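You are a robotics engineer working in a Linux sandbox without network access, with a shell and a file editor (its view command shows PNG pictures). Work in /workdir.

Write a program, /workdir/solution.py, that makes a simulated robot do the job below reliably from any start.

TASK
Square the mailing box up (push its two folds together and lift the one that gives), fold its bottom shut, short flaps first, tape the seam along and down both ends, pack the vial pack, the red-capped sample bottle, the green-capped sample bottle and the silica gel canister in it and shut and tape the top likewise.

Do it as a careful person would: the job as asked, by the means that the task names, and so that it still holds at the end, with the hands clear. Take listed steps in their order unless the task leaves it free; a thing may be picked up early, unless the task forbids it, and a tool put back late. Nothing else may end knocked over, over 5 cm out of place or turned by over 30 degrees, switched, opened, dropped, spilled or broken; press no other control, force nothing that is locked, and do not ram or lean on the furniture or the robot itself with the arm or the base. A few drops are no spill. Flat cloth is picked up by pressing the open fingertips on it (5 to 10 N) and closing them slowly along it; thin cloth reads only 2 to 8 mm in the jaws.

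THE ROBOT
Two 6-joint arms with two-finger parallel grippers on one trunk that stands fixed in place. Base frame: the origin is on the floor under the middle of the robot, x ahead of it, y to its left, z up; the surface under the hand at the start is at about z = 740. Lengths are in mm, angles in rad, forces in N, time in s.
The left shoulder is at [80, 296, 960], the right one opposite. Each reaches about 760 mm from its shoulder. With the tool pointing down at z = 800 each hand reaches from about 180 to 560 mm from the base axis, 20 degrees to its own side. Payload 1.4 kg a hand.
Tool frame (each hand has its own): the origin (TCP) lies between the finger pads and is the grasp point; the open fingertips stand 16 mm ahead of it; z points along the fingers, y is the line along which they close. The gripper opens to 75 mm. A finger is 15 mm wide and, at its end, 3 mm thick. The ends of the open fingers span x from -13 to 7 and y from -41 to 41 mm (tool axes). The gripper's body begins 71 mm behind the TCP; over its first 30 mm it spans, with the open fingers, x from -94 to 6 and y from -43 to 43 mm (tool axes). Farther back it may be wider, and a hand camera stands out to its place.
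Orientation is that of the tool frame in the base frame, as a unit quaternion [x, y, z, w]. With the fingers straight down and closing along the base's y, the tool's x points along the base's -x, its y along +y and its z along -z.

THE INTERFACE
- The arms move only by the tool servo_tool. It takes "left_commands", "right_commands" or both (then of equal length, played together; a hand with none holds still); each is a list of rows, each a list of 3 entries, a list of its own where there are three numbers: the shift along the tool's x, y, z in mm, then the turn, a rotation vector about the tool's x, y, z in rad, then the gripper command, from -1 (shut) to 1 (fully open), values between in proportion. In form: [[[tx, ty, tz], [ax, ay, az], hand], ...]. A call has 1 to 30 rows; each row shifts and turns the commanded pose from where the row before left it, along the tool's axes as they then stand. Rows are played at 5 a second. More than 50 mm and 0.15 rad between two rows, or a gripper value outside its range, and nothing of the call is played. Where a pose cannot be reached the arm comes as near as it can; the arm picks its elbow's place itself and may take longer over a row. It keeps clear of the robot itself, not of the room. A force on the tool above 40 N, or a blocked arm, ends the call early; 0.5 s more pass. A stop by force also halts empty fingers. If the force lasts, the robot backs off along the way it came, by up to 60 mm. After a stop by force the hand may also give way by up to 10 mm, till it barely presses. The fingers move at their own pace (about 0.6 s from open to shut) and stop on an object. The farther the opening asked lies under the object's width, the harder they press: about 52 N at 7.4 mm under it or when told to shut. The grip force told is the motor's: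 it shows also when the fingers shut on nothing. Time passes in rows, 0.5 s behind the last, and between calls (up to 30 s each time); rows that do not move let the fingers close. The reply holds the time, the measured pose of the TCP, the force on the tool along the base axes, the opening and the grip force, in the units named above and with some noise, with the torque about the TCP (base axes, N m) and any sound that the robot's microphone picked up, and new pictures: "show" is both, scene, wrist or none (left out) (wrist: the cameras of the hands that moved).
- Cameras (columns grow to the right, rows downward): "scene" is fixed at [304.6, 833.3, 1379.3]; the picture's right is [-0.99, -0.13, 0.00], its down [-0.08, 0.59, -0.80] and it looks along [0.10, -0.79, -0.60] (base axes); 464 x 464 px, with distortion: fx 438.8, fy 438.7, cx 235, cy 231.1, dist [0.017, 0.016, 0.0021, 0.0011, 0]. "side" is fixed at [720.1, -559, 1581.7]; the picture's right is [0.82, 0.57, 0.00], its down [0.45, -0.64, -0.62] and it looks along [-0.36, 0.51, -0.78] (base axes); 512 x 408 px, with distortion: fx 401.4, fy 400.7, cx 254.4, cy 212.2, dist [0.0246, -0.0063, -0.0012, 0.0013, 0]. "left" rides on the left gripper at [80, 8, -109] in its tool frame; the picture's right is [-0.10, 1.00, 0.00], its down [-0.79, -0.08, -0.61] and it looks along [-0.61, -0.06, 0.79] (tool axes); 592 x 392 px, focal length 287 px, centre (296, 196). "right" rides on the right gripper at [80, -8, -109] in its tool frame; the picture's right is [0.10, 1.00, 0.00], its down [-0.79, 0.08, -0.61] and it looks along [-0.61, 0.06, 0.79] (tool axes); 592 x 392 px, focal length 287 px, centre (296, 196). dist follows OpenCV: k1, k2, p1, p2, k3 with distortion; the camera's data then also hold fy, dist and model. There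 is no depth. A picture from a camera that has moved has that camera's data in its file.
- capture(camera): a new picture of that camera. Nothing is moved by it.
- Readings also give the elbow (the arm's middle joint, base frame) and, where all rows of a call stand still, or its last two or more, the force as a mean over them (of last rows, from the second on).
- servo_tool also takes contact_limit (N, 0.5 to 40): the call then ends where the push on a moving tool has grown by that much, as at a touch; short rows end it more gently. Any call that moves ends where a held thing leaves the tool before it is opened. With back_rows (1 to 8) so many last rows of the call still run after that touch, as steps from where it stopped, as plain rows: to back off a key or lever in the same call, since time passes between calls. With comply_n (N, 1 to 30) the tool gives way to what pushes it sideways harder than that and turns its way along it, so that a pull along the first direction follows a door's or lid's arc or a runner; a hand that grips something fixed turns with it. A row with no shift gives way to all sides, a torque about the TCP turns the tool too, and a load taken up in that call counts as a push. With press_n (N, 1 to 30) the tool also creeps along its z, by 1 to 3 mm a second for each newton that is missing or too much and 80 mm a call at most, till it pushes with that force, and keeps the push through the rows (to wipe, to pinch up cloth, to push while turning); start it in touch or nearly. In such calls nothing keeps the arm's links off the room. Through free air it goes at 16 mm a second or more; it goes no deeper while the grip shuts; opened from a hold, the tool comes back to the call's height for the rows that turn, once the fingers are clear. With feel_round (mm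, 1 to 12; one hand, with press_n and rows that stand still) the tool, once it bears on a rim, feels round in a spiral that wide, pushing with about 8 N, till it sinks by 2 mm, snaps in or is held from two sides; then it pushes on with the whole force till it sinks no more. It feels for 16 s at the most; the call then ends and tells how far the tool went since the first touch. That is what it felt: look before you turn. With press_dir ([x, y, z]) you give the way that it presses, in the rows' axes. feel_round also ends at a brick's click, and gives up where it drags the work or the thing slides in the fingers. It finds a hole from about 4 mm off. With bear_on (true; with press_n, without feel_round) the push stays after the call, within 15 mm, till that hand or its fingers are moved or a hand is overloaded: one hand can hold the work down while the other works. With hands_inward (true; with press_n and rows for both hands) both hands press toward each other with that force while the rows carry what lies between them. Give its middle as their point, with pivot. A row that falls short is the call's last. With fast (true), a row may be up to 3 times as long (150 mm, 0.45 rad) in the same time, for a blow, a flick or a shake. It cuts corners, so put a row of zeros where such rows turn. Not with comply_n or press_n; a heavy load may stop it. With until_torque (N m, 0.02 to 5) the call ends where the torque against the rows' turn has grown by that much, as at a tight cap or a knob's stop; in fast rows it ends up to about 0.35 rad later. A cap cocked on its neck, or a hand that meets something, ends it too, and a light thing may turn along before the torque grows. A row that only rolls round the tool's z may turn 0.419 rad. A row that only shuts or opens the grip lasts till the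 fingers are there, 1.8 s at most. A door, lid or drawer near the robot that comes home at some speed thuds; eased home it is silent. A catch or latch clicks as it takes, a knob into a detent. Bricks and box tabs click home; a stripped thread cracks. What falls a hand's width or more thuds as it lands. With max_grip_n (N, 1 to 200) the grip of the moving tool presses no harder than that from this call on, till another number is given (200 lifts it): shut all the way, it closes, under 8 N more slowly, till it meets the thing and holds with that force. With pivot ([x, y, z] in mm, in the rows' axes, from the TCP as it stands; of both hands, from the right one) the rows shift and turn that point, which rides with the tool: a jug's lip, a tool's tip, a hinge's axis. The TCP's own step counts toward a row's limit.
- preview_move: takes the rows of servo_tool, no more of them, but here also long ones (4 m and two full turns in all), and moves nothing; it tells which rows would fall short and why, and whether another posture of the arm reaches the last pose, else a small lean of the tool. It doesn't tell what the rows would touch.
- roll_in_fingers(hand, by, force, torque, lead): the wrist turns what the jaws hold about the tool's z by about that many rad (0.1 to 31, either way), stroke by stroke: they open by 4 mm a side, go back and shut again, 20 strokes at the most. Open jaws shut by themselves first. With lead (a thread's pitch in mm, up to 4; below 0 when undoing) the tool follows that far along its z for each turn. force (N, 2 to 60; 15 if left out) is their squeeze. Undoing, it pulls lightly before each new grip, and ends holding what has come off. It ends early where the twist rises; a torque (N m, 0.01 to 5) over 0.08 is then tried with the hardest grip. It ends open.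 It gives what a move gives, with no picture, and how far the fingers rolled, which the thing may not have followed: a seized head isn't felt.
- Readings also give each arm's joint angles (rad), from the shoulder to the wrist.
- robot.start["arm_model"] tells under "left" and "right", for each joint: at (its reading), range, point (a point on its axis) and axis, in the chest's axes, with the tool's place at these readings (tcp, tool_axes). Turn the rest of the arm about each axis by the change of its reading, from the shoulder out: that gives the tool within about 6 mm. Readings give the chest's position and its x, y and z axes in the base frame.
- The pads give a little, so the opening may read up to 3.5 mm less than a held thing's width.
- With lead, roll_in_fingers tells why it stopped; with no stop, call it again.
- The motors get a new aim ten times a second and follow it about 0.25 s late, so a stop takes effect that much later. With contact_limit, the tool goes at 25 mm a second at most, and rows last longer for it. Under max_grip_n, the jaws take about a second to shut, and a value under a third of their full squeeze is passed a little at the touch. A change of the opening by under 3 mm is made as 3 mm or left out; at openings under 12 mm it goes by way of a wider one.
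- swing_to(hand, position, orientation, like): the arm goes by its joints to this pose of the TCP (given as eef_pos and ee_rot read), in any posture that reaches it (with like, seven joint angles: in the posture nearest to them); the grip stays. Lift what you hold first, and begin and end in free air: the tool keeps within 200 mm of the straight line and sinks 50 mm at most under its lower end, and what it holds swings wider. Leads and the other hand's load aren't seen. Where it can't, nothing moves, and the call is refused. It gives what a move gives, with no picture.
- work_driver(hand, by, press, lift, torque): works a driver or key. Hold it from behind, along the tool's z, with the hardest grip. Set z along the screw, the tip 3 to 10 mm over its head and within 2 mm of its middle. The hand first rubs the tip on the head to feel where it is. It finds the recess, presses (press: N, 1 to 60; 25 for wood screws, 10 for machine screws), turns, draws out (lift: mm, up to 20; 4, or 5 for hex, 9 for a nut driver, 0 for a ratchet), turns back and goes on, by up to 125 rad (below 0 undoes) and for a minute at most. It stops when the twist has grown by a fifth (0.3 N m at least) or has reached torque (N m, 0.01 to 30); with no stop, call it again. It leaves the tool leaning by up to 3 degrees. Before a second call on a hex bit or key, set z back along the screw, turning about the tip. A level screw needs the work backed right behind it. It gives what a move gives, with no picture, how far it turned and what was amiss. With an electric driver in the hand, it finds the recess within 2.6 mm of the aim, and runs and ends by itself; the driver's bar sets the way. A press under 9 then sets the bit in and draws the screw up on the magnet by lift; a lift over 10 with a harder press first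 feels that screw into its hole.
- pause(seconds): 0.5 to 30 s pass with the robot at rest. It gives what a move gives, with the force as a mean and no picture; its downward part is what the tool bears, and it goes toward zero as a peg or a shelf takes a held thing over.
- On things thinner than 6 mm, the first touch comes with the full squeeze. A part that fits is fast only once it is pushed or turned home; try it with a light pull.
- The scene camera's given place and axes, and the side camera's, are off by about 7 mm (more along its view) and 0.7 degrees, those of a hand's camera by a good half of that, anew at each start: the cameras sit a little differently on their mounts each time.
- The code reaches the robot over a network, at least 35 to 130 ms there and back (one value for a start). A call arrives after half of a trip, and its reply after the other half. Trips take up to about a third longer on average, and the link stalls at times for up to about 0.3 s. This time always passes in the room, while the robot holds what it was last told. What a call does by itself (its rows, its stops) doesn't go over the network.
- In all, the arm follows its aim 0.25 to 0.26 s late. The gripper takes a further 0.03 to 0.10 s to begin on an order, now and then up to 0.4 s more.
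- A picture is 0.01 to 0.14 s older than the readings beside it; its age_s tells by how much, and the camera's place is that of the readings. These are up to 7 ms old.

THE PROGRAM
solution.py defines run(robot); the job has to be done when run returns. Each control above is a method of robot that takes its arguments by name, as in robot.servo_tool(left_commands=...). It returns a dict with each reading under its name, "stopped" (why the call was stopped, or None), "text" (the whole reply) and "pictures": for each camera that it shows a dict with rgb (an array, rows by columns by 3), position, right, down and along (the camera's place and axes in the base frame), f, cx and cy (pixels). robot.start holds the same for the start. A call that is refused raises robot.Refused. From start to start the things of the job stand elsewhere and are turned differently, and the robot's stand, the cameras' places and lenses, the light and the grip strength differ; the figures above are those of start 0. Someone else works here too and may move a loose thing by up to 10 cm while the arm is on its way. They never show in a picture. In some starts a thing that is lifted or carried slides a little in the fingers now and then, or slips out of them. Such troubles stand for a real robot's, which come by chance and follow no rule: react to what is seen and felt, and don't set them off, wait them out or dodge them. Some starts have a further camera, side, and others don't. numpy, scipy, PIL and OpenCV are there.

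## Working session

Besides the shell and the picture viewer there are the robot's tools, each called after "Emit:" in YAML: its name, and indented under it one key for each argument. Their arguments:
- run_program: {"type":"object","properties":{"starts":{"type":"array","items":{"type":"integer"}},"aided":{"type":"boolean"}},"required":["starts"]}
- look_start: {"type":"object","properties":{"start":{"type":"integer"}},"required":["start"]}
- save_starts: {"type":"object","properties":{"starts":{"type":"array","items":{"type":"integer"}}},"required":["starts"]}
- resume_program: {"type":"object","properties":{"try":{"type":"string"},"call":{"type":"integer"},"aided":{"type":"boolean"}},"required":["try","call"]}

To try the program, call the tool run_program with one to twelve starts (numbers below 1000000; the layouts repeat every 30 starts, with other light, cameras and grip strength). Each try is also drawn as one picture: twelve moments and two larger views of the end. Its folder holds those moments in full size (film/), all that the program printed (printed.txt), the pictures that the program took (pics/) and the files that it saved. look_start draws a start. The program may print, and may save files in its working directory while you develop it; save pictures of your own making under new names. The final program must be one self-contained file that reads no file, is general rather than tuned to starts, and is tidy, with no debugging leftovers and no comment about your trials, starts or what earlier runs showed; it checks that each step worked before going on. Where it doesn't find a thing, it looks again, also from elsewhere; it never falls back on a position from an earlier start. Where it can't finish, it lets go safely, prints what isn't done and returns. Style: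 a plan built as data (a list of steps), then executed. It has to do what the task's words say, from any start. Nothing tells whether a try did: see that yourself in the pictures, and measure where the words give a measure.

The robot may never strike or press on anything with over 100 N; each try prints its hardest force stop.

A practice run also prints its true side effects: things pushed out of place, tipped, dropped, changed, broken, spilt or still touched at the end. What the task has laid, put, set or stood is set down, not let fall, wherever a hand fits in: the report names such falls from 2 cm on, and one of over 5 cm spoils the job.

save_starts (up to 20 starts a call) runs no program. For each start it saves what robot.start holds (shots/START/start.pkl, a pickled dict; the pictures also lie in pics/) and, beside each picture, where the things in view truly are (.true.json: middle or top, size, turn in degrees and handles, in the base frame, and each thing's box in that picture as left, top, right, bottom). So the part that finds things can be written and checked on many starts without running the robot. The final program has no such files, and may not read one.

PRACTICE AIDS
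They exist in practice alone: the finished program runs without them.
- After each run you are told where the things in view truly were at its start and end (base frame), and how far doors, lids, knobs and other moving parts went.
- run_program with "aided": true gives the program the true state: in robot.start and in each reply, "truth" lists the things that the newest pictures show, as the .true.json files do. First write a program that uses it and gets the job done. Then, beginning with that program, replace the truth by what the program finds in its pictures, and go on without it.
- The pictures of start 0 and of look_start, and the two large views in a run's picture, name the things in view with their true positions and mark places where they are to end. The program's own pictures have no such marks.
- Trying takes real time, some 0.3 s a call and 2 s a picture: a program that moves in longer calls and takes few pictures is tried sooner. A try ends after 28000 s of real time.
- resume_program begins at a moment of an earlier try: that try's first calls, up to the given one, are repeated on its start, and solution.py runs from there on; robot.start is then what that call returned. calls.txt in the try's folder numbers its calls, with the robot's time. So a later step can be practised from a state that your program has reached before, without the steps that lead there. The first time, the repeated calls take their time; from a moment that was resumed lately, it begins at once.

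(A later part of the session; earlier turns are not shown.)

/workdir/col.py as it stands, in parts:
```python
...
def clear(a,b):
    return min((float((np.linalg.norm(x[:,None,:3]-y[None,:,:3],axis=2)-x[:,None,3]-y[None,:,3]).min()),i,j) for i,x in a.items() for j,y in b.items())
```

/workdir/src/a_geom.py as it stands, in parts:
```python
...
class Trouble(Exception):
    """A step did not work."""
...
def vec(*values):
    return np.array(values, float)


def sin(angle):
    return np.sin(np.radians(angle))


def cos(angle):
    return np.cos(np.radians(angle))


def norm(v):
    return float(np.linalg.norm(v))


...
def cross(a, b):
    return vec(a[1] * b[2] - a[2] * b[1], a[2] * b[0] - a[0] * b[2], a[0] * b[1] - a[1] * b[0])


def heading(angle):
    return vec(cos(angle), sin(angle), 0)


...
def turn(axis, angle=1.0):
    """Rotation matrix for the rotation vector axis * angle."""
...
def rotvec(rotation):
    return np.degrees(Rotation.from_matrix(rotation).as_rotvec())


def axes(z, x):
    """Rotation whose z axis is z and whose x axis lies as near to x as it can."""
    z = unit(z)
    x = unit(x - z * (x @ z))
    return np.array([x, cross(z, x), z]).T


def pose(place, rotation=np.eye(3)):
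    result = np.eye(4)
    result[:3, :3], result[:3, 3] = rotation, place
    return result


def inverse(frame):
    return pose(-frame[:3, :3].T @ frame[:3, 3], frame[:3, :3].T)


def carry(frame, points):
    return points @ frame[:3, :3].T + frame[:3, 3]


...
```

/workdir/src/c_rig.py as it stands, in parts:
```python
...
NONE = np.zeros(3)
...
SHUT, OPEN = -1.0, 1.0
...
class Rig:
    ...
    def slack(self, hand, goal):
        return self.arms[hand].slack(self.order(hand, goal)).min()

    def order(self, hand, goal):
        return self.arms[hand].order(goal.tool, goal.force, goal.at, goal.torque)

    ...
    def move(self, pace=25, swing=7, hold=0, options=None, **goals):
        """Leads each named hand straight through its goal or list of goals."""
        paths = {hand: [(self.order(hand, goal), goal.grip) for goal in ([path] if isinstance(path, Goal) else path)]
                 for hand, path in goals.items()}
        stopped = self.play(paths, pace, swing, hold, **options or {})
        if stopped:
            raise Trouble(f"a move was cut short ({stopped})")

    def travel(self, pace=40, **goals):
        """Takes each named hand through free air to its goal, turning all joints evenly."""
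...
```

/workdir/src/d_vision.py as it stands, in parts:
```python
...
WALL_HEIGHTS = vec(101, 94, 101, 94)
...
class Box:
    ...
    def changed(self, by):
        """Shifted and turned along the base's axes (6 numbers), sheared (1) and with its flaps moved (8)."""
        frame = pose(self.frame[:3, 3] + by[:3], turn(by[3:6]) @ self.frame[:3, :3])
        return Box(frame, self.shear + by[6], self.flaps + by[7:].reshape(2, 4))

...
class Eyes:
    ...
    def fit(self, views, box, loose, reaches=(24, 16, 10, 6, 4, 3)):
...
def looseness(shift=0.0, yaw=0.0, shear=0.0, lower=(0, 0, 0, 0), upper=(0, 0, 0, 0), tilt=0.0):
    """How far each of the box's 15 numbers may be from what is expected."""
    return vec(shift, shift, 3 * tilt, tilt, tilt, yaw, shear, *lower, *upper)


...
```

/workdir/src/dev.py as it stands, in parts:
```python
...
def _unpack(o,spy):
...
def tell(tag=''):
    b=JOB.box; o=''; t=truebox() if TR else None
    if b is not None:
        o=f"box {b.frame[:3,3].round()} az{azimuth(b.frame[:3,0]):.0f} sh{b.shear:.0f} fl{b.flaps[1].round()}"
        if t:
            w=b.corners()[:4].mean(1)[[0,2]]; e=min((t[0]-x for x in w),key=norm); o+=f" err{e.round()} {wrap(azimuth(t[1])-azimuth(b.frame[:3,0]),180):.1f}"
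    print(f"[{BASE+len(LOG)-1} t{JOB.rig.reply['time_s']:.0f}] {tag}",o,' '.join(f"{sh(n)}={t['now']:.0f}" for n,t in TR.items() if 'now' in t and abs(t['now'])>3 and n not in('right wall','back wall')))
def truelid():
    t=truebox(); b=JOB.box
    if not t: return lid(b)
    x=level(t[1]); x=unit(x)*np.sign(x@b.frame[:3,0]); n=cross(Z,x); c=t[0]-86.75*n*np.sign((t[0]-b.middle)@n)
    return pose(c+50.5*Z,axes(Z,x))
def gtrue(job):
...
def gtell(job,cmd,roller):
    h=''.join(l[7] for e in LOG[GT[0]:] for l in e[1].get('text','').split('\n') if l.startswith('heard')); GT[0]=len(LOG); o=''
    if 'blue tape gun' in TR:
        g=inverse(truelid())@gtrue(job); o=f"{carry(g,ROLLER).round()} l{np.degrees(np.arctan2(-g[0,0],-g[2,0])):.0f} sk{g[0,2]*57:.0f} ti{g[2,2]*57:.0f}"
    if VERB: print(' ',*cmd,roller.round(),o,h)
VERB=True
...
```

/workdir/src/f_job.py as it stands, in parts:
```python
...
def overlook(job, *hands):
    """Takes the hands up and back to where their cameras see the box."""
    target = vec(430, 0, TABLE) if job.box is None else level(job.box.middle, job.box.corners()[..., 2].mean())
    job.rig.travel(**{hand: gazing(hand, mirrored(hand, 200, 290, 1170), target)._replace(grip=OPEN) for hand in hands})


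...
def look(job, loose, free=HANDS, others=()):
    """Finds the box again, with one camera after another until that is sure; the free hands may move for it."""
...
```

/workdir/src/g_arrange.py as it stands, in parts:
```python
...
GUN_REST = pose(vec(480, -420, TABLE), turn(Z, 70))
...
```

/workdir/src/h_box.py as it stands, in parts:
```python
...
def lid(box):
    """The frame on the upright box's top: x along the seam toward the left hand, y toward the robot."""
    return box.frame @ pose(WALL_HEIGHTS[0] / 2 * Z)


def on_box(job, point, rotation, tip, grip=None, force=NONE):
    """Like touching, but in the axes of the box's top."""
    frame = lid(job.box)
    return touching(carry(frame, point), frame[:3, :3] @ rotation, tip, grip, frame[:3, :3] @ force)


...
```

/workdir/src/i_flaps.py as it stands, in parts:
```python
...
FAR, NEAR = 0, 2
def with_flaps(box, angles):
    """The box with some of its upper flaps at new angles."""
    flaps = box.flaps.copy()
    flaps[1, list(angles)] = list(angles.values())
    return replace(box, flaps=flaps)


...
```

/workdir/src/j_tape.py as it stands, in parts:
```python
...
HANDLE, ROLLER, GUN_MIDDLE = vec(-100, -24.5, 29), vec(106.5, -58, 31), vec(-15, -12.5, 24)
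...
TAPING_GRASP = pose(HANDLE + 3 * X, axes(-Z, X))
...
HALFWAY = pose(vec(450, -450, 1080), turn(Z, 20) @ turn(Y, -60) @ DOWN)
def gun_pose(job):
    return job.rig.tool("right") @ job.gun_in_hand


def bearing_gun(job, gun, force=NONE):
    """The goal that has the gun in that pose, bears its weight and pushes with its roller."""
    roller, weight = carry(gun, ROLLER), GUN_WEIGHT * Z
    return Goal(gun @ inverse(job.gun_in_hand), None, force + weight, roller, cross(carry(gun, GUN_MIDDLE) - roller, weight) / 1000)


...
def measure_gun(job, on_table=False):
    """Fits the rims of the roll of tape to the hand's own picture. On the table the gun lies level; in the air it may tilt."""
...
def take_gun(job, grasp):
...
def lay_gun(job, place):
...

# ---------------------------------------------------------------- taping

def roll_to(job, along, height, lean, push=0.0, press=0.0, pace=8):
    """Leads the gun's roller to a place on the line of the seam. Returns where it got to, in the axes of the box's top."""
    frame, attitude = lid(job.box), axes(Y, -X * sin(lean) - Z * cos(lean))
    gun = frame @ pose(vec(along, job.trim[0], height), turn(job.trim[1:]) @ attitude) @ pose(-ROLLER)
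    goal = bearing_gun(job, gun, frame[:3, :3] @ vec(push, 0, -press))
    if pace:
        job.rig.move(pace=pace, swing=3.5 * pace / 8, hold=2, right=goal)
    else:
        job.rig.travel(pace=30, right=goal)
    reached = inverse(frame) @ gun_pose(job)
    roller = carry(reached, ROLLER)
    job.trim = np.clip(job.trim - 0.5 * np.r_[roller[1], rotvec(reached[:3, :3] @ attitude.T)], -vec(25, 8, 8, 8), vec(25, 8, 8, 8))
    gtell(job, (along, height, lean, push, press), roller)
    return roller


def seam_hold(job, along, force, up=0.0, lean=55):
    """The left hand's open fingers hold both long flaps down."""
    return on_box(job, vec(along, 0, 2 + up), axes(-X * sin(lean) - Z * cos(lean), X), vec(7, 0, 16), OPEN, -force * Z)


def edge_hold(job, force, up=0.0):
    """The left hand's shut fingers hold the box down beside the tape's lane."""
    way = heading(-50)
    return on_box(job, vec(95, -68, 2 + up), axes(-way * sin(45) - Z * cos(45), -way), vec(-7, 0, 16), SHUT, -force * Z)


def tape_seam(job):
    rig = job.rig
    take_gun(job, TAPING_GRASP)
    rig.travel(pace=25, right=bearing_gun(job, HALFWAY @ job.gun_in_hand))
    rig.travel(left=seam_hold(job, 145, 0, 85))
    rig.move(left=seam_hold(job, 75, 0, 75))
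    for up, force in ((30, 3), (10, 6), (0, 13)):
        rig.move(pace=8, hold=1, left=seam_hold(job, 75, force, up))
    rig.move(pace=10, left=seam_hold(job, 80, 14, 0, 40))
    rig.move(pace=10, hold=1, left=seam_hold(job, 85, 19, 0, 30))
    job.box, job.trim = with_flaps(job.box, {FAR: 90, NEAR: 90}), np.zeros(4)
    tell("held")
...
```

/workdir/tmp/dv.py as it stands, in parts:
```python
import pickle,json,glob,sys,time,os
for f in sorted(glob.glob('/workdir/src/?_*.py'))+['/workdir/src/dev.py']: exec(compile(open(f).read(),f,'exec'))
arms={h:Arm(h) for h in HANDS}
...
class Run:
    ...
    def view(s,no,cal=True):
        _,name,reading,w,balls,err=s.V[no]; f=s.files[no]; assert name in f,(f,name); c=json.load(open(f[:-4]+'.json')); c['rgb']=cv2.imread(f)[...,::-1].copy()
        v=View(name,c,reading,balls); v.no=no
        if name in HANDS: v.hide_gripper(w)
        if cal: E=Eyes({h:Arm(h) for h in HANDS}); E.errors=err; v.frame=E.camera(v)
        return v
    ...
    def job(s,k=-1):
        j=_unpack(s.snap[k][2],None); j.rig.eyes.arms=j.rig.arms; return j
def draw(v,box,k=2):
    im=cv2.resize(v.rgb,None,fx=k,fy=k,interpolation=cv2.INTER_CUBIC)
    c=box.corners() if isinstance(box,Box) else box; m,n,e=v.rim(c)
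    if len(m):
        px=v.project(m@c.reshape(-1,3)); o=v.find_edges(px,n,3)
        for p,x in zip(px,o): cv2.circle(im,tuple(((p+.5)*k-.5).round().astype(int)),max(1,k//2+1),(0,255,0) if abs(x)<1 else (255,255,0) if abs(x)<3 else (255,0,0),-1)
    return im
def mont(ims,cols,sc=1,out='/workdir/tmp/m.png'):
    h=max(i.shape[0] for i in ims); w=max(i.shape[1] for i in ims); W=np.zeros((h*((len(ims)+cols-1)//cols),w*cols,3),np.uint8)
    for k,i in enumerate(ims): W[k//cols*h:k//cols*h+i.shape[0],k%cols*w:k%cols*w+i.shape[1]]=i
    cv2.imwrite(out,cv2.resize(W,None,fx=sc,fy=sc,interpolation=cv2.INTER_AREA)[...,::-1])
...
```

View /workdir/tmp/m.png

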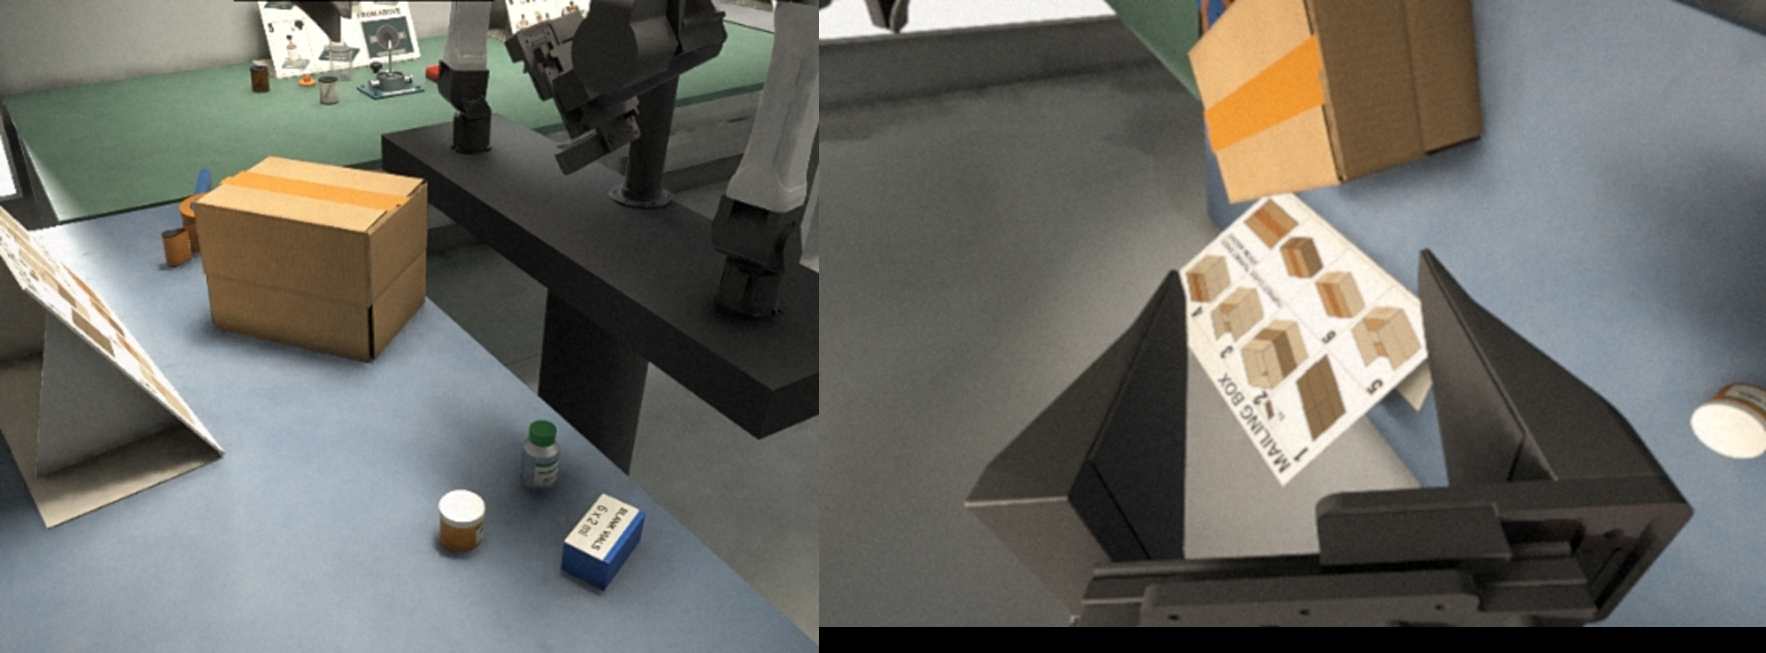

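```bash
cd /workdir && python3 - <<'E'
import re
s=open('src/h_box.py').read()
s=s.replace("    return box.frame @ pose(WALL_HEIGHTS[0] / 2 * Z)\n","    return pose(box.middle + WALL_HEIGHTS[0] / 2 * Z, box.frame[:3, :3])\n")
open('src/h_box.py','w').write(s)
s=open('src/dev.py').read()
s=s.replace("    return pose(c+50.5*Z,axes(Z,x))","    ws=[vec(*TR[k]['centre']) for k in('left wall','right wall') if k in TR and TR[k]['at']==TR['mailing box']['at']]\n    if ws: c=c+x*np.mean([(w-c)@x-121.75*np.sign((w-c)@x) for w in ws])\n    return pose(c+50.5*Z,axes(Z,x))")
s=s.replace("if VERB: print(' ',*cmd,roller.round(),o,h)","if VERB: print(' ',*[f'{c:.0f}' for c in cmd],roller.round(),o,h)")
open('src/dev.py','w').write(s)
s=open('src/j_tape.py').read()
i=s.index("# ---------------------------------------------------------------- taping")
s=s[:i]+'''# ---------------------------------------------------------------- taping
# The way is measured along the roller's track: up the far end, along the seam with 0 in its middle, and down the near end.

CORNER, BEND = vec(121, 0, -1), 14.5
WAY_END = 205
LEANS = ((-144, -121, -95, -40, 20, 80, 105, 118, 128, 138, 178, 190), (-40, -30, -20, 0, 10, 10, 30, 50, 65, 74, 74, 62))
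PRESSES = ((-144, -115, 105, 125, 144), (5, 8, 8, 5, 5.5))
STRIDES = ((-160, -148, -118, -105, 85, 115, 148, 160), (16, 8, 8, 28, 28, 8, 8, 16))


def track(way):
    """The roller's middle when it has come so far, and the outward normal there, in the axes of the box's top."""
    side, past = np.sign(way), abs(way) - CORNER[0]
    angle = np.clip(np.degrees(past / BEND), 0, 90)
    normal = vec(side * sin(angle), 0, cos(angle))
    return vec(side * (CORNER[0] + min(past, 0)), 0, CORNER[2] - max(0, past - BEND * np.pi / 2)) + BEND * normal, normal


def roll_to(job, point, lean, force=NONE, pace=8):
    """Leads the gun's roller to a point on the line of the seam. Returns where it got to, in the axes of the box's top."""
    frame, attitude = lid(job.box), axes(Y, -X * sin(lean) - Z * cos(lean))
    gun = frame @ pose(point + job.trim[0] * Y, turn(job.trim[1:]) @ attitude) @ pose(-ROLLER)
    goal = bearing_gun(job, gun, frame[:3, :3] @ force)
    if pace:
        job.rig.move(pace=pace, swing=3.5 * pace / 8, hold=2, right=goal)
    else:
        job.rig.travel(pace=30, right=goal)
    reached = inverse(frame) @ gun_pose(job)
    roller = carry(reached, ROLLER)
    job.trim = np.clip(job.trim - 0.5 * np.r_[roller[1], rotvec(reached[:3, :3] @ attitude.T)], -vec(25, 8, 8, 8), vec(25, 8, 8, 8))
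    gtell(job, (point[0], point[2], lean, force[0], force[2]), roller)
    return roller


class Stroke:
    """Rolls the tape on. The push is counted from where the roller is found to bear, so that it is right wherever the card is."""

    def __init__(self, job):
        self.job, self.way, self.offset, self.drag = job, -WAY_END, np.zeros(3), 0.0

    def step(self, stride, extra=0.0, lean=None):
        aim = self.way + stride
        point, normal = track(aim)
        force = self.drag * cross(Y, normal) * (stride > 0) - (np.interp(aim, *PRESSES) + extra) * normal
        roller = roll_to(self.job, point + self.offset, np.interp(aim, *LEANS) if lean is None else lean, force) - self.offset
        self.way = min(range(-WAY_END - 20, WAY_END + 21), key=lambda way: norm(track(way)[0] - roller))
        point, normal = track(self.way)
        self.offset = np.clip(self.offset + normal * ((roller - point) @ normal), -18, 18)
        self.drag = np.clip(self.drag + 0.15 * (aim - self.way) * (stride > 0), 0, 7)

    def roll_on(self, end, extra=0.0):
        """Returns how often the tape was heard coming off the roll."""
        self.job.rig.heard.clear()
        for _ in range(25):
            if self.way > end - 3:
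                return sum("rip" in sound for sound in self.job.rig.heard)
            self.step(min(np.interp(self.way, *STRIDES), end - self.way + 1), extra)
        raise Trouble("the roller is stuck")


def seam_hold(job, along, force, up=0.0, lean=55):
    """The left hand's open fingers hold both long flaps down."""
    return on_box(job, vec(along, 0, 2 + up), axes(-X * sin(lean) - Z * cos(lean), X), vec(7, 0, 16), OPEN, -force * Z)


def edge_hold(job, force, up=0.0):
    """The left hand's shut fingers hold the box down beside the tape's lane."""
    way = heading(-50)
    return on_box(job, vec(95, -68, 2 + up), axes(-way * sin(45) - Z * cos(45), -way), vec(-7, 0, 16), SHUT, -force * Z)


def tape_seam(job):
    rig = job.rig
    take_gun(job, TAPING_GRASP)
    rig.travel(pace=25, right=bearing_gun(job, HALFWAY @ job.gun_in_hand))
    rig.travel(left=seam_hold(job, 145, 0, 85))
    rig.move(left=seam_hold(job, 75, 0, 75))
    for up, force in ((30, 3), (10, 6), (0, 13)):
        rig.move(pace=8, hold=1, left=seam_hold(job, 75, force, up))
    rig.move(pace=10, left=seam_hold(job, 80, 14, 0, 40))
    rig.move(pace=10, hold=1, left=seam_hold(job, 85, 19, 0, 30))
    job.box, job.trim = with_flaps(job.box, {FAR: 90, NEAR: 90}), np.zeros(4)
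    tell("held")
    roll_to(job, vec(-185, 0, 30), -35, pace=0)
    measure_gun(job)
    rig.view("left")
    for extra in (0, 1.5, 3):
        stroke = Stroke(job)
        roll_to(job, vec(-165, 0, -62), -40, pace=16)
        roll_to(job, vec(-155, 0, -62), -40)
        stroke.step(0, -3)
        stroke.step(0, extra)
        if stroke.roll_on(-150, extra):
            break
        roll_to(job, vec(-160, 0, -10), -40)
    else:
        raise Trouble("the tape does not take on the far end")
    stroke.roll_on(-15)
    rig.move(pace=12, left=[seam_hold(job, 85, 0, 0, 30), seam_hold(job, 90, 0, 45, 30)])
    rig.travel(left=edge_hold(job, 0, 45))
    rig.move(pace=12, left=edge_hold(job, 0, 10))
    for force in (8, 16):
        rig.move(pace=10, hold=1, left=edge_hold(job, force))
    stroke.roll_on(150)
    stroke.roll_on(WAY_END)
    rig.heard.clear()
    for lean in (50, 40, 34, 28, 20):
        stroke.step(0, -2, lean)
        if any("snap" in sound for sound in rig.heard):
            break
    roll_to(job, vec(170, 0, -60), 25)
    roll_to(job, vec(175, 0, 50), 15, pace=16)
    roll_to(job, vec(0, 0, 90), 0, pace=24)
    rig.move(pace=15, left=[edge_hold(job, 0), edge_hold(job, 0, 90)])
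    rig.travel(pace=25, right=bearing_gun(job, HALFWAY @ job.gun_in_hand))
    overlook(job, "left")
    measure_gun(job)
    lay_gun(job, GUN_REST)
    overlook(job, "right")
    look(job, looseness(15, 8, 5, upper=(8, 0, 8, 0)))


'''
open('src/j_tape.py','w').write(s)
E
./bd run=72 from="bottom: tape" upto="top: tape"
```

```text
resume 072_start22 163 bottom: tape the seam | 163 346.2 s capture
```

Emit:
resume_program:
  try: "072_start22"
  call: 163
  aided: true

```text
start 22: the program ran to its end; ended at 571 s after 94 calls; force stops 0; side effects: none; picture: runs/073_start22/film.png
truly, at the start (base frame, mm): mailing box middle [458.0, 144.0, 742.0], turned -86.0 degrees; vial pack middle [572.0, 382.0, 759.0], turned 10.0 degrees; mailing box inside top [414.0, 141.0, 828.0], turned -86.0 degrees; red-capped sample bottle middle [357.0, -192.0, 775.0], turned 11.0 degrees; green-capped sample bottle middle [359.0, 326.0, 775.0], turned -171.0 degrees; silica gel canister middle [475.0, 359.0, 761.0], turned -99.0 degrees; mailing box back bottom flap middle [376.0, -32.0, 752.0], turned to 0.0 degrees (shut 90.0, open 0.0); mailing box right bottom flap middle [383.0, -67.0, 745.0], turned to -0.0 degrees (shut 90.0, open 0.0); mailing box front bottom flap middle [364.0, 137.0, 742.0], turned to 0.0 degrees (shut 90.0, open 0.0); mailing box left bottom flap middle [366.0, 173.0, 749.0], turned to 0.0 degrees (shut 90.0, open 0.0); mailing box back wall middle [470.0, -25.0, 752.0], turned to 178.0 degrees (shut 90.0, open 0.0); mailing box right wall middle [472.0, -61.0, 745.0], turned to 2.0 degrees (shut 90.0, open 0.0); mailing box left wall middle [456.0, 179.0, 749.0], turned to 2.0 degrees (shut 90.0, open 0.0); mailing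 box back top flap middle [563.0, -19.0, 752.0], turned to 0.0 degrees (shut 90.0, open 0.0); mailing box right top flap middle [562.0, -54.0, 745.0], turned to -0.0 degrees (shut 90.0, open 0.0); mailing box front top flap middle [552.0, 150.0, 742.0], turned to 0.0 degrees (shut 90.0, open 0.0)
truly, at the end (base frame, mm): mailing box middle [367.0, -156.0, 876.0], turned -47.0 degrees; vial pack middle [368.0, 444.0, 759.0], turned 25.0 degrees; mailing box inside top [431.0, -98.0, 921.0], turned -47.0 degrees; green-capped sample bottle middle [359.0, 326.0, 775.0], turned -171.0 degrees; silica gel canister middle [475.0, 359.0, 761.0], turned -99.0 degrees; mailing box front bottom flap middle [399.0, -127.0, 927.0], turned to 90.5 degrees (shut 90.0, open 0.0); mailing box right bottom flap middle [488.0, -158.0, 914.0], turned to 101.8 degrees (shut 90.0, open 0.0); mailing box left bottom flap middle [378.0, -42.0, 913.0], turned to 103.8 degrees (shut 90.0, open 0.0); mailing box back bottom flap middle [468.0, -73.0, 927.0], turned to 90.5 degrees (shut 90.0, open 0.0); mailing box right wall middle [516.0, -190.0, 876.0], turned to 87.7 degrees (shut 90.0, open 0.0); mailing box left wall middle [351.0, -10.0, 876.0], turned to 87.7 degrees (shut 90.0, open 0.0); mailing box front top flap middle [368.0, -156.0, 783.0], turned to 0.6 degrees (shut 90.0, open 0.0); mailing box back wall middle [499.0, -44.0, 876.0], turned to 92.3 degrees (shut 90.0, open 0.0); mailing box right top flap middle [516.0, -190.0, 787.0], turned to -0.0 degrees (shut 90.0, open 0.0); mailing box left top flap middle [351.0, -11.0, 787.0], turned to 0.4 degrees (shut 90.0, open 0.0); blue tape gun middle [472.0, -466.0, 769.0], turned 69.0 degrees
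truly, parts that move: mailing box back bottom flap turns from 90 (shut) to 0 (open) degrees: 0 at the start, -15.3 to 90.6 on the way, 90.5 at the end; mailing box right bottom flap turns from 90 (shut) to 0 (open) degrees: -0 at the start, -0 to 166.9 on the way, 101.8 at the end; mailing box front bottom flap turns from 90 (shut) to 0 (open) degrees: 0 at the start, -1.8 to 90.6 on the way, 90.5 at the end; mailing box left bottom flap turns from 90 (shut) to 0 (open) degrees: 0 at the start, 0 to 170.3 on the way, 103.8 at the end; mailing box back wall turns from 90 (shut) to 0 (open) degrees: 178 at the start, 45 to 178 on the way, 92.3 at the end; mailing box right wall turns from 90 (shut) to 0 (open) degrees: 2 at the start, 2 to 135 on the way, 87.7 at the end; mailing box left wall turns from 90 (shut) to 0 (open) degrees: 2 at the start, 2 to 135 on the way, 87.7 at the end; mailing box back top flap turns from 90 (shut) to 0 (open) degrees: 0 at the start, 0 to 1 on the way, 0.6 at the end
[198 t423] held box [ 430. -106.  876.] az130 sh88 fl[90. 92. 90. 92.] err[-1.  2. -0.] 0.2 fbf=91 rbf=102 bbf=90 lbf=104 lw=88
  -185 30 -35 0 0 [-184.    2.   37.] [-190.    5.   38.] l-36 sk2 ti-1 
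  -165 -62 -40 0 0 [-168.   -0.  -56.] [-171.    7.  -54.] l-40 sk1 ti-0 
  -155 -62 -40 0 0 [-155.    2.  -62.] [-159.    9.  -61.] l-41 sk0 ti1 
  -136 -62 -40 2 -0 [-131.    2.  -58.] [-137.    9.  -58.] l-41 sk-1 ti-0 
  -131 -58 -40 5 -0 [-128.    1.  -57.] [-137.    9.  -58.] l-40 sk-0 ti0 
  -128 -40 -40 5 -0 [-128.   -1.  -43.] [-136.    4.  -43.] l-40 sk1 ti0 r
  -128 -26 -40 5 0 [-126.   -2.  -26.] [-136.    3.  -27.] l-40 sk2 ti1 r
  -126 -10 -40 5 0 [-124.   -1.   -9.] [-135.    7.  -12.] l-40 sk0 ti-0 r
  -124 1 -39 5 -1 [-123.   -0.   -1.] [-135.    8.   -3.] l-39 sk0 ti-0 
  -120 7 -36 5 -3 [-123.    1.   -3.] [-135.    6.   -5.] l-35 sk1 ti1 
  -122 5 -37 6 -0 [-117.   -0.    9.] [-134.    6.    2.] l-37 sk-0 ti0 
  -110 12 -31 2 -7 [-127.    5.  -23.] [-136.   12.  -24.] l-28 sk1 ti2 
  -127 -7 -40 5 7 [-71.  13.  53.] [-81.  20.  55.] l-53 sk-6 ti-1 r
  -43 32 -4 0 -8 [-34.   2.  11.] [-38.  12.  14.] l-2 sk2 ti4 s
  -5 11 4 0 -8 [-13. -11.   9.] [-21.  -2.  14.] l10 sk2 ti-1 r
  -5 9 4 1 -8 [-4. -9. 10.] [-10.  -2.  13.] l6 sk1 ti-1 r
  25 10 9 1 -8 [28. -4.  9.] [21.  3. 14.] l10 sk1 ti0 r
  57 9 10 0 -8 [51. -2.  9.] [44.  6. 14.] l12 sk1 ti1 r
  80 9 10 1 -8 [78. -3.  9.] [71.  3. 13.] l10 sk2 ti0 r
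  106 9 24 1 -8 [114.  -1.   9.] [107.   6.  13.] l22 sk-1 ti1 r
  129 9 53 0 -6 [125.  -0.  11.] [118.   4.  14.] l55 sk2 ti1 
  133 10 59 -0 -5 [141.   2. -10.] [137.   6.  -7.] l57 sk1 ti2 r
  141 -19 74 -6 -0 [135.   2. -17.] [135.   7. -17.] l76 sk2 ti-0 
  135 -31 74 -6 -0 [132.   2. -24.] [135.   7. -23.] l76 sk3 ti0 r
  132 -40 72 -6 -1 [132.   0. -43.] [136.   6. -42.] l72 sk2 ti1 r
  132 -59 62 -6 -1 [129.  -2. -53.] [136.   0. -51.] l63 sk3 ti0 
  129 -66 62 -6 -2 [130.  -0. -62.] [136.   1. -61.] l61 sk3 ti0 
  130 -66 62 -6 -2 [130.  -1. -63.] [135.   2. -61.] l62 sk3 ti-0 
  130 -63 50 -4 -0 [131.  -1. -63.] [137.   4. -62.] l49 sk4 ti1 
  131 -63 40 -4 -0 [131.  -1. -62.] [136.   3. -59.] l40 sk3 ti1 s
  170 -60 25 0 0 [169.  -1. -58.] [172.   3. -56.] l25 sk5 ti1 
  175 50 15 0 0 [176.  -2.  51.] [178.   2.  54.] l15 sk3 ti1 
  0 90 0 0 0 [-2.  3. 92.] [ 3. 20. 94.] l-0 sk4 ti2 
bottom: tape the seam: the box is not where it should be
real 411 s 18 pics
```

```bash
cd /workdir && cat > tmp/u4.py <<'E'
exec(open('tmp/dv.py').read())
import sys
R=Run(sys.argv[1]); k=int(sys.argv[2])
for f in R.fits[-k:]: print(f[0],round(f[4],2),f[5].tolist())
f=R.fits[-1]; b=_unpack(f[3],None); j=R.job(-1)
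vs=[R.view(n) for n in f[0]]
r=j.rig.eyes.fit(vs,_unpack(f[1],None),f[2]); print(r.doubt, r.share, r.box.frame[:3,3], r.box.flaps, r.box.shear)
mont([draw(v,r.box,1) for v in vs],3,1)
E
python3 tmp/u4.py 73 4; ./lg 73 198 240 l "mailing box" | cut -c1-200 | awk 'NR%2==0'
```

```text
[251, 252, 253, 254, 256, 257] 0.78 [[151.0, 176.0], [80.0, 153.0], [149.0, 170.0], [106.0, 116.0], [105.0, 154.0], [143.0, 167.0]]
[251, 252, 253, 254, 256, 257] 0.03 [[15.0, 177.0], [8.0, 147.0], [0.0, 136.0], [1.0, 107.0], [5.0, 143.0], [0.0, 139.0]]
[251, 252, 253, 254, 256, 257] 0.52 [[128.0, 200.0], [49.0, 141.0], [93.0, 164.0], [46.0, 111.0], [64.0, 140.0], [93.0, 162.0]]
[251, 252, 253, 254, 256, 257] 0.77 [[154.0, 182.0], [79.0, 157.0], [162.0, 182.0], [98.0, 115.0], [97.0, 155.0], [160.0, 181.0]]
[0.8 0.7 0.  0.  0.  0.2 0.2 0.  0.  0.  0.  0.8 0.  0.7 0. ] 0.7711340206185567 [ 436.7 -100.5  876.5] [[ 0.   0.   0.   0. ]
 [90.4 92.  89.2 92. ]] 87.21509879021613
199 serv L[381 -45 925] F[ 0 -0 14] w75 [358, -154, 876.0] -50.0 t90 fbf=91 rbf=102 bbf=90 lbf=104 bw=92 [([358, -154, 876.0], -50, 90)] 
203 serv L[381 -45 925] F[-0 1 15] w75 [358, -154, 876.0] -50.0 t90 fbf=91 rbf=102 bbf=90 lbf=104 bw=92 [([358, -154, 876.0], -50, 90)] 
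205 serv L[381 -44 925] F[ 0 0 16] w75 [358, -154, 877.0] -50.0 t90 fbf=91 rbf=102 bbf=90 lbf=104 bw=92 [([358, -154, 877.0], -50, 90)] 
207 serv L[380 -43 925] F[-0 1 17] w75 [357, -153, 877.0] -50.0 t90 fbf=91 rbf=102 bbf=90 lbf=104 bw=92 [([357, -153, 877.0], -50, 90)]  rip
209 serv L[378 -41 925] F[-1 0 17] w75 [356, -152, 879.0] -50.0 t90 fbf=91 rbf=102 bbf=90 lbf=104 bw=92 [([356, -152, 879.0], -50, 90)] 
211 serv L[374 -37 926] F[-1 0 18] w75 [353, -149, 883.0] -50.0 t90 fbf=91 rbf=102 bbf=90 lbf=104 bw=92 [([353, -149, 883.0], -50, 90)] 
213 serv L[379 -42 925] F[-0 0 16] w75 [356, -152, 876.0] -50.0 t90 fbf=91 rbf=102 bbf=90 lbf=104 bw=92 [([356, -152, 876.0], -50, 90)]  rip
215 serv L[379 -42 925] F[ 0 -1 16] w75 [356, -152, 876.0] -50.0 t90 fbf=91 rbf=102 bbf=90 lbf=104 bw=92 [([356, -152, 876.0], -50, 90)]  rip
217 serv L[375 -39 973] F[-2 2 -2] w75 [356, -152, 876.0] -50.0 t90 fbf=91 rbf=102 bbf=90 lbf=104 bw=92 [([356, -152, 876.0], -50, 90)] 
219 serv L[419  7 944] F[-4 1 0] w0 [356, -152, 876.0] -50.0 t90 fbf=91 rbf=102 bbf=90 lbf=104 bw=92 [([356, -152, 876.0], -50, 90)] 
221 serv L[416 11 926] F[-3 1 16] w0 [356, -152, 876.0] -50.0 t90 fbf=91 rbf=102 bbf=90 lbf=104 bw=92 [([356, -152, 876.0], -50, 90)] 
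223 serv L[416 11 926] F[-2 2 16] w0 [356, -152, 876.0] -50.0 t90 fbf=91 rbf=102 bbf=91 lbf=104 bw=92 [([356, -152, 876.0], -50, 90)]  rip
225 serv L[416 11 926] F[-1 0 15] w0 [356, -152, 876.0] -50.0 t90 fbf=91 rbf=102 bbf=91 lbf=104 bw=92 [([356, -152, 876.0], -50, 90)]  rip, rip
227 serv L[416 11 926] F[-0 0 15] w0 [356, -152, 876.0] -50.0 t90 fbf=91 rbf=102 bbf=90 lbf=104 bw=92 [([356, -152, 876.0], -50, 90)]  rip
229 serv L[417 11 926] F[-0 0 15] w0 [363, -155, 876.0] -49.0 t90 fbf=91 rbf=102 bbf=90 lbf=104 bw=92 [([363, -155, 876.0], -49, 90)]  rip
231 serv L[418 11 926] F[-1 0 16] w0 [367, -156, 876.0] -47.0 t90 fbf=90 rbf=102 bbf=90 lbf=104 bw=92 [([367, -156, 876.0], -47, 90)] 
233 serv L[418 11 926] F[-1 -1 15] w0 [368, -156, 876.0] -47.0 t90 fbf=90 rbf=102 bbf=90 lbf=104 bw=92 [([368, -156, 876.0], -47, 90)] 
235 serv L[418 11 926] F[-1 0 14] w0 [368, -156, 876.0] -47.0 t90 fbf=90 rbf=102 bbf=90 lbf=104 bw=92 [([368, -156, 876.0], -47, 90)]  snap
237 serv L[418 11 926] F[-1 1 14] w0 [368, -156, 876.0] -47.0 t90 fbf=90 rbf=102 bbf=90 lbf=104 bw=92 [([368, -156, 876.0], -47, 90)] 
239 serv L[ 419  7 1020] F[-2 0 -1] w0 [367, -156, 876.0] -47.0 t90 fbf=90 rbf=102 bbf=90 lbf=104 bw=92 [([367, -156, 876.0], -47, 90)] 
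```

View /workdir/tmp/m.png

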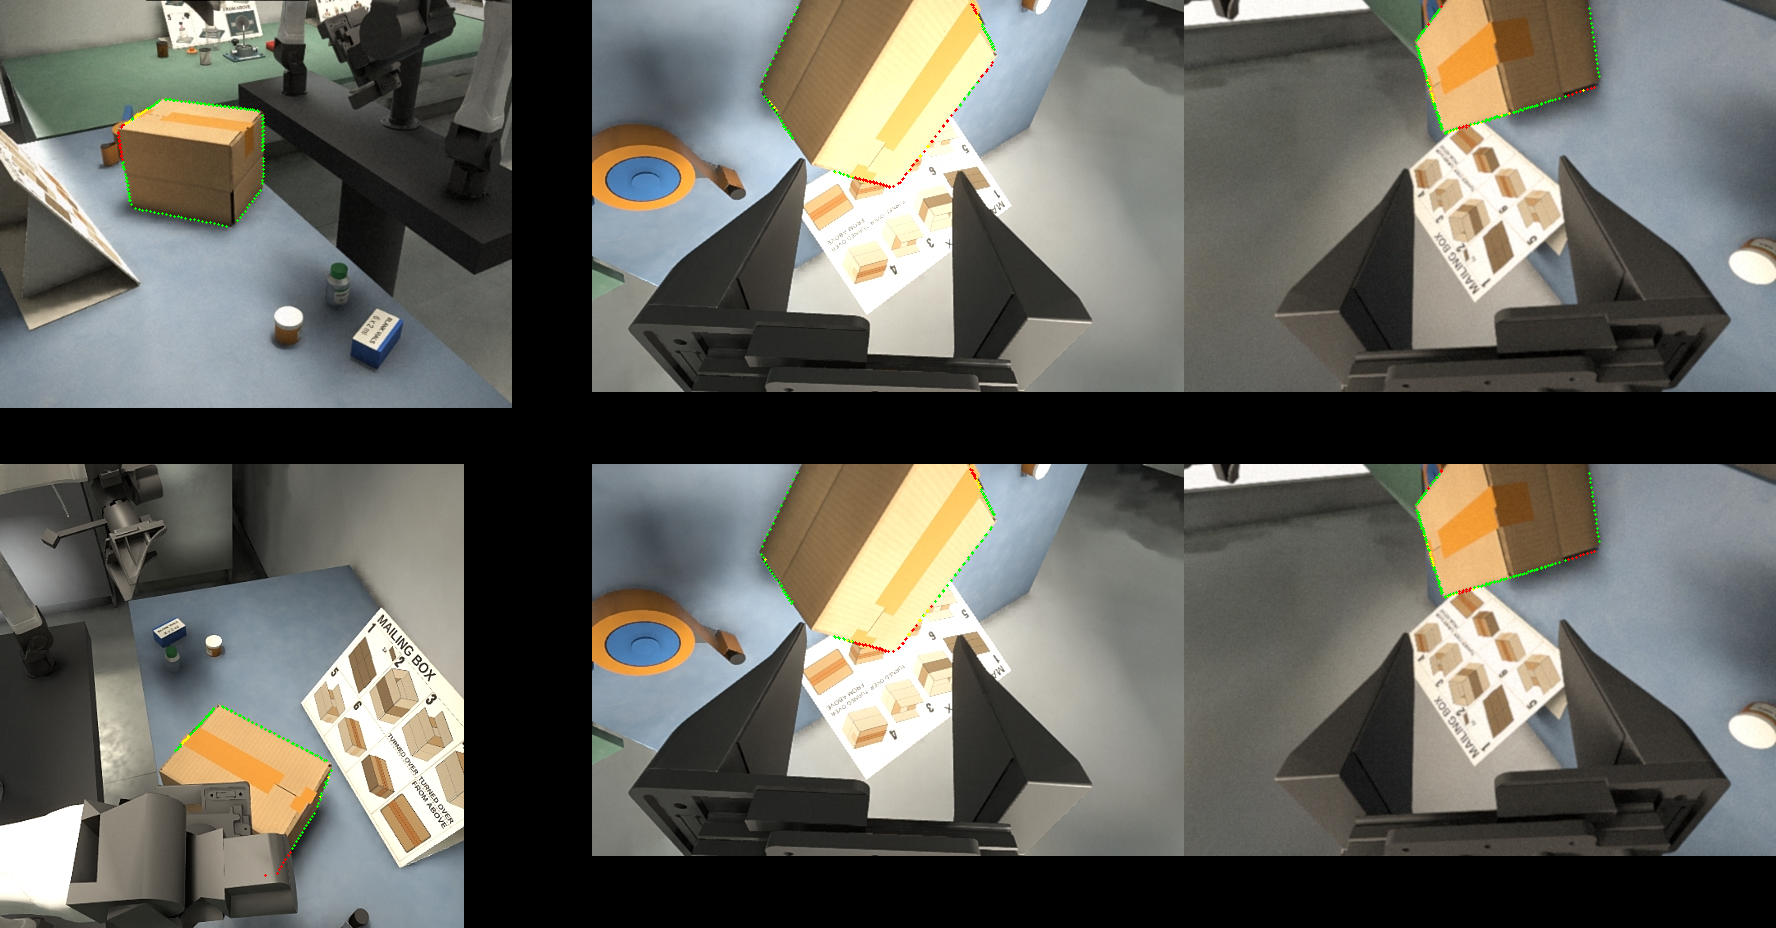

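```bash
cd /workdir && cat > tmp/u5.py <<'E'
exec(open('tmp/dv.py').read())
R=Run(73); j=R.job(-1)
nos=[n for n in R.V if R.V[n][1]=='left']; print(nos)
v=R.view(nos[0]); b=with_flaps(R.job(0).box,{0:90,2:90})
mont([draw(v,b,2)],1,1)
v=R.view(252); print(v.rgb[100,290],v.rgb[140,300],v.rgb[160,280],v.rgb[60,350],v.rgb[230,300],v.rgb[80,340],v.rgb[50,300])
j.box=b
for s,l in ((85,30),(60,35),(40,40),(40,45),(20,45),(20,50),(0,55)):
    for dz in (0,-84):
        j.box=b.changed(np.r_[0,0,dz,np.zeros(12)])
        print(s,l,dz,j.rig.arms['left'].slack(j.rig.order('left',seam_hold(j,s,17,0,l))).round())
E
python3 tmp/u5.py
```

```text
[201, 253, 257]
[255 255 196] [254 229 125] [255 251 195] [255 220 114] [249 242 206] [255 224 118] [254 251 186]
85 30 0 [102.  89.  86.  39.  86. 114. 108.]
85 30 -84 [102.  85.  73.  56.  86. 114. 147.]
60 35 0 [102.  88.  85.  43.  86. 114. 110.]
60 35 -84 [101.  83.  73.  60.  86. 115. 147.]
40 40 0 [102.  87.  83.  48.  85. 115. 116.]
40 40 -84 [101.  82.  71.  65.  85. 115. 151.]
40 45 0 [102.  91.  74.  56.  85. 115. 141.]
40 45 -84 [102.  84.  64.  73.  85. 115. 174.]
20 45 0 [101.  87.  81.  54.  85. 115. 123.]
20 45 -84 [101.  80.  70.  71.  85. 115. 155.]
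20 50 0 [102.  90.  73.  62.  85. 115. 147.]
20 50 -84 [101.  82.  63.  79.  85. 115. 177.]
0 55 0 [102.  88.  71.  68.  85. 115. 151.]
0 55 -84 [101.  80.  63.  85.  85. 116. 179.]
```

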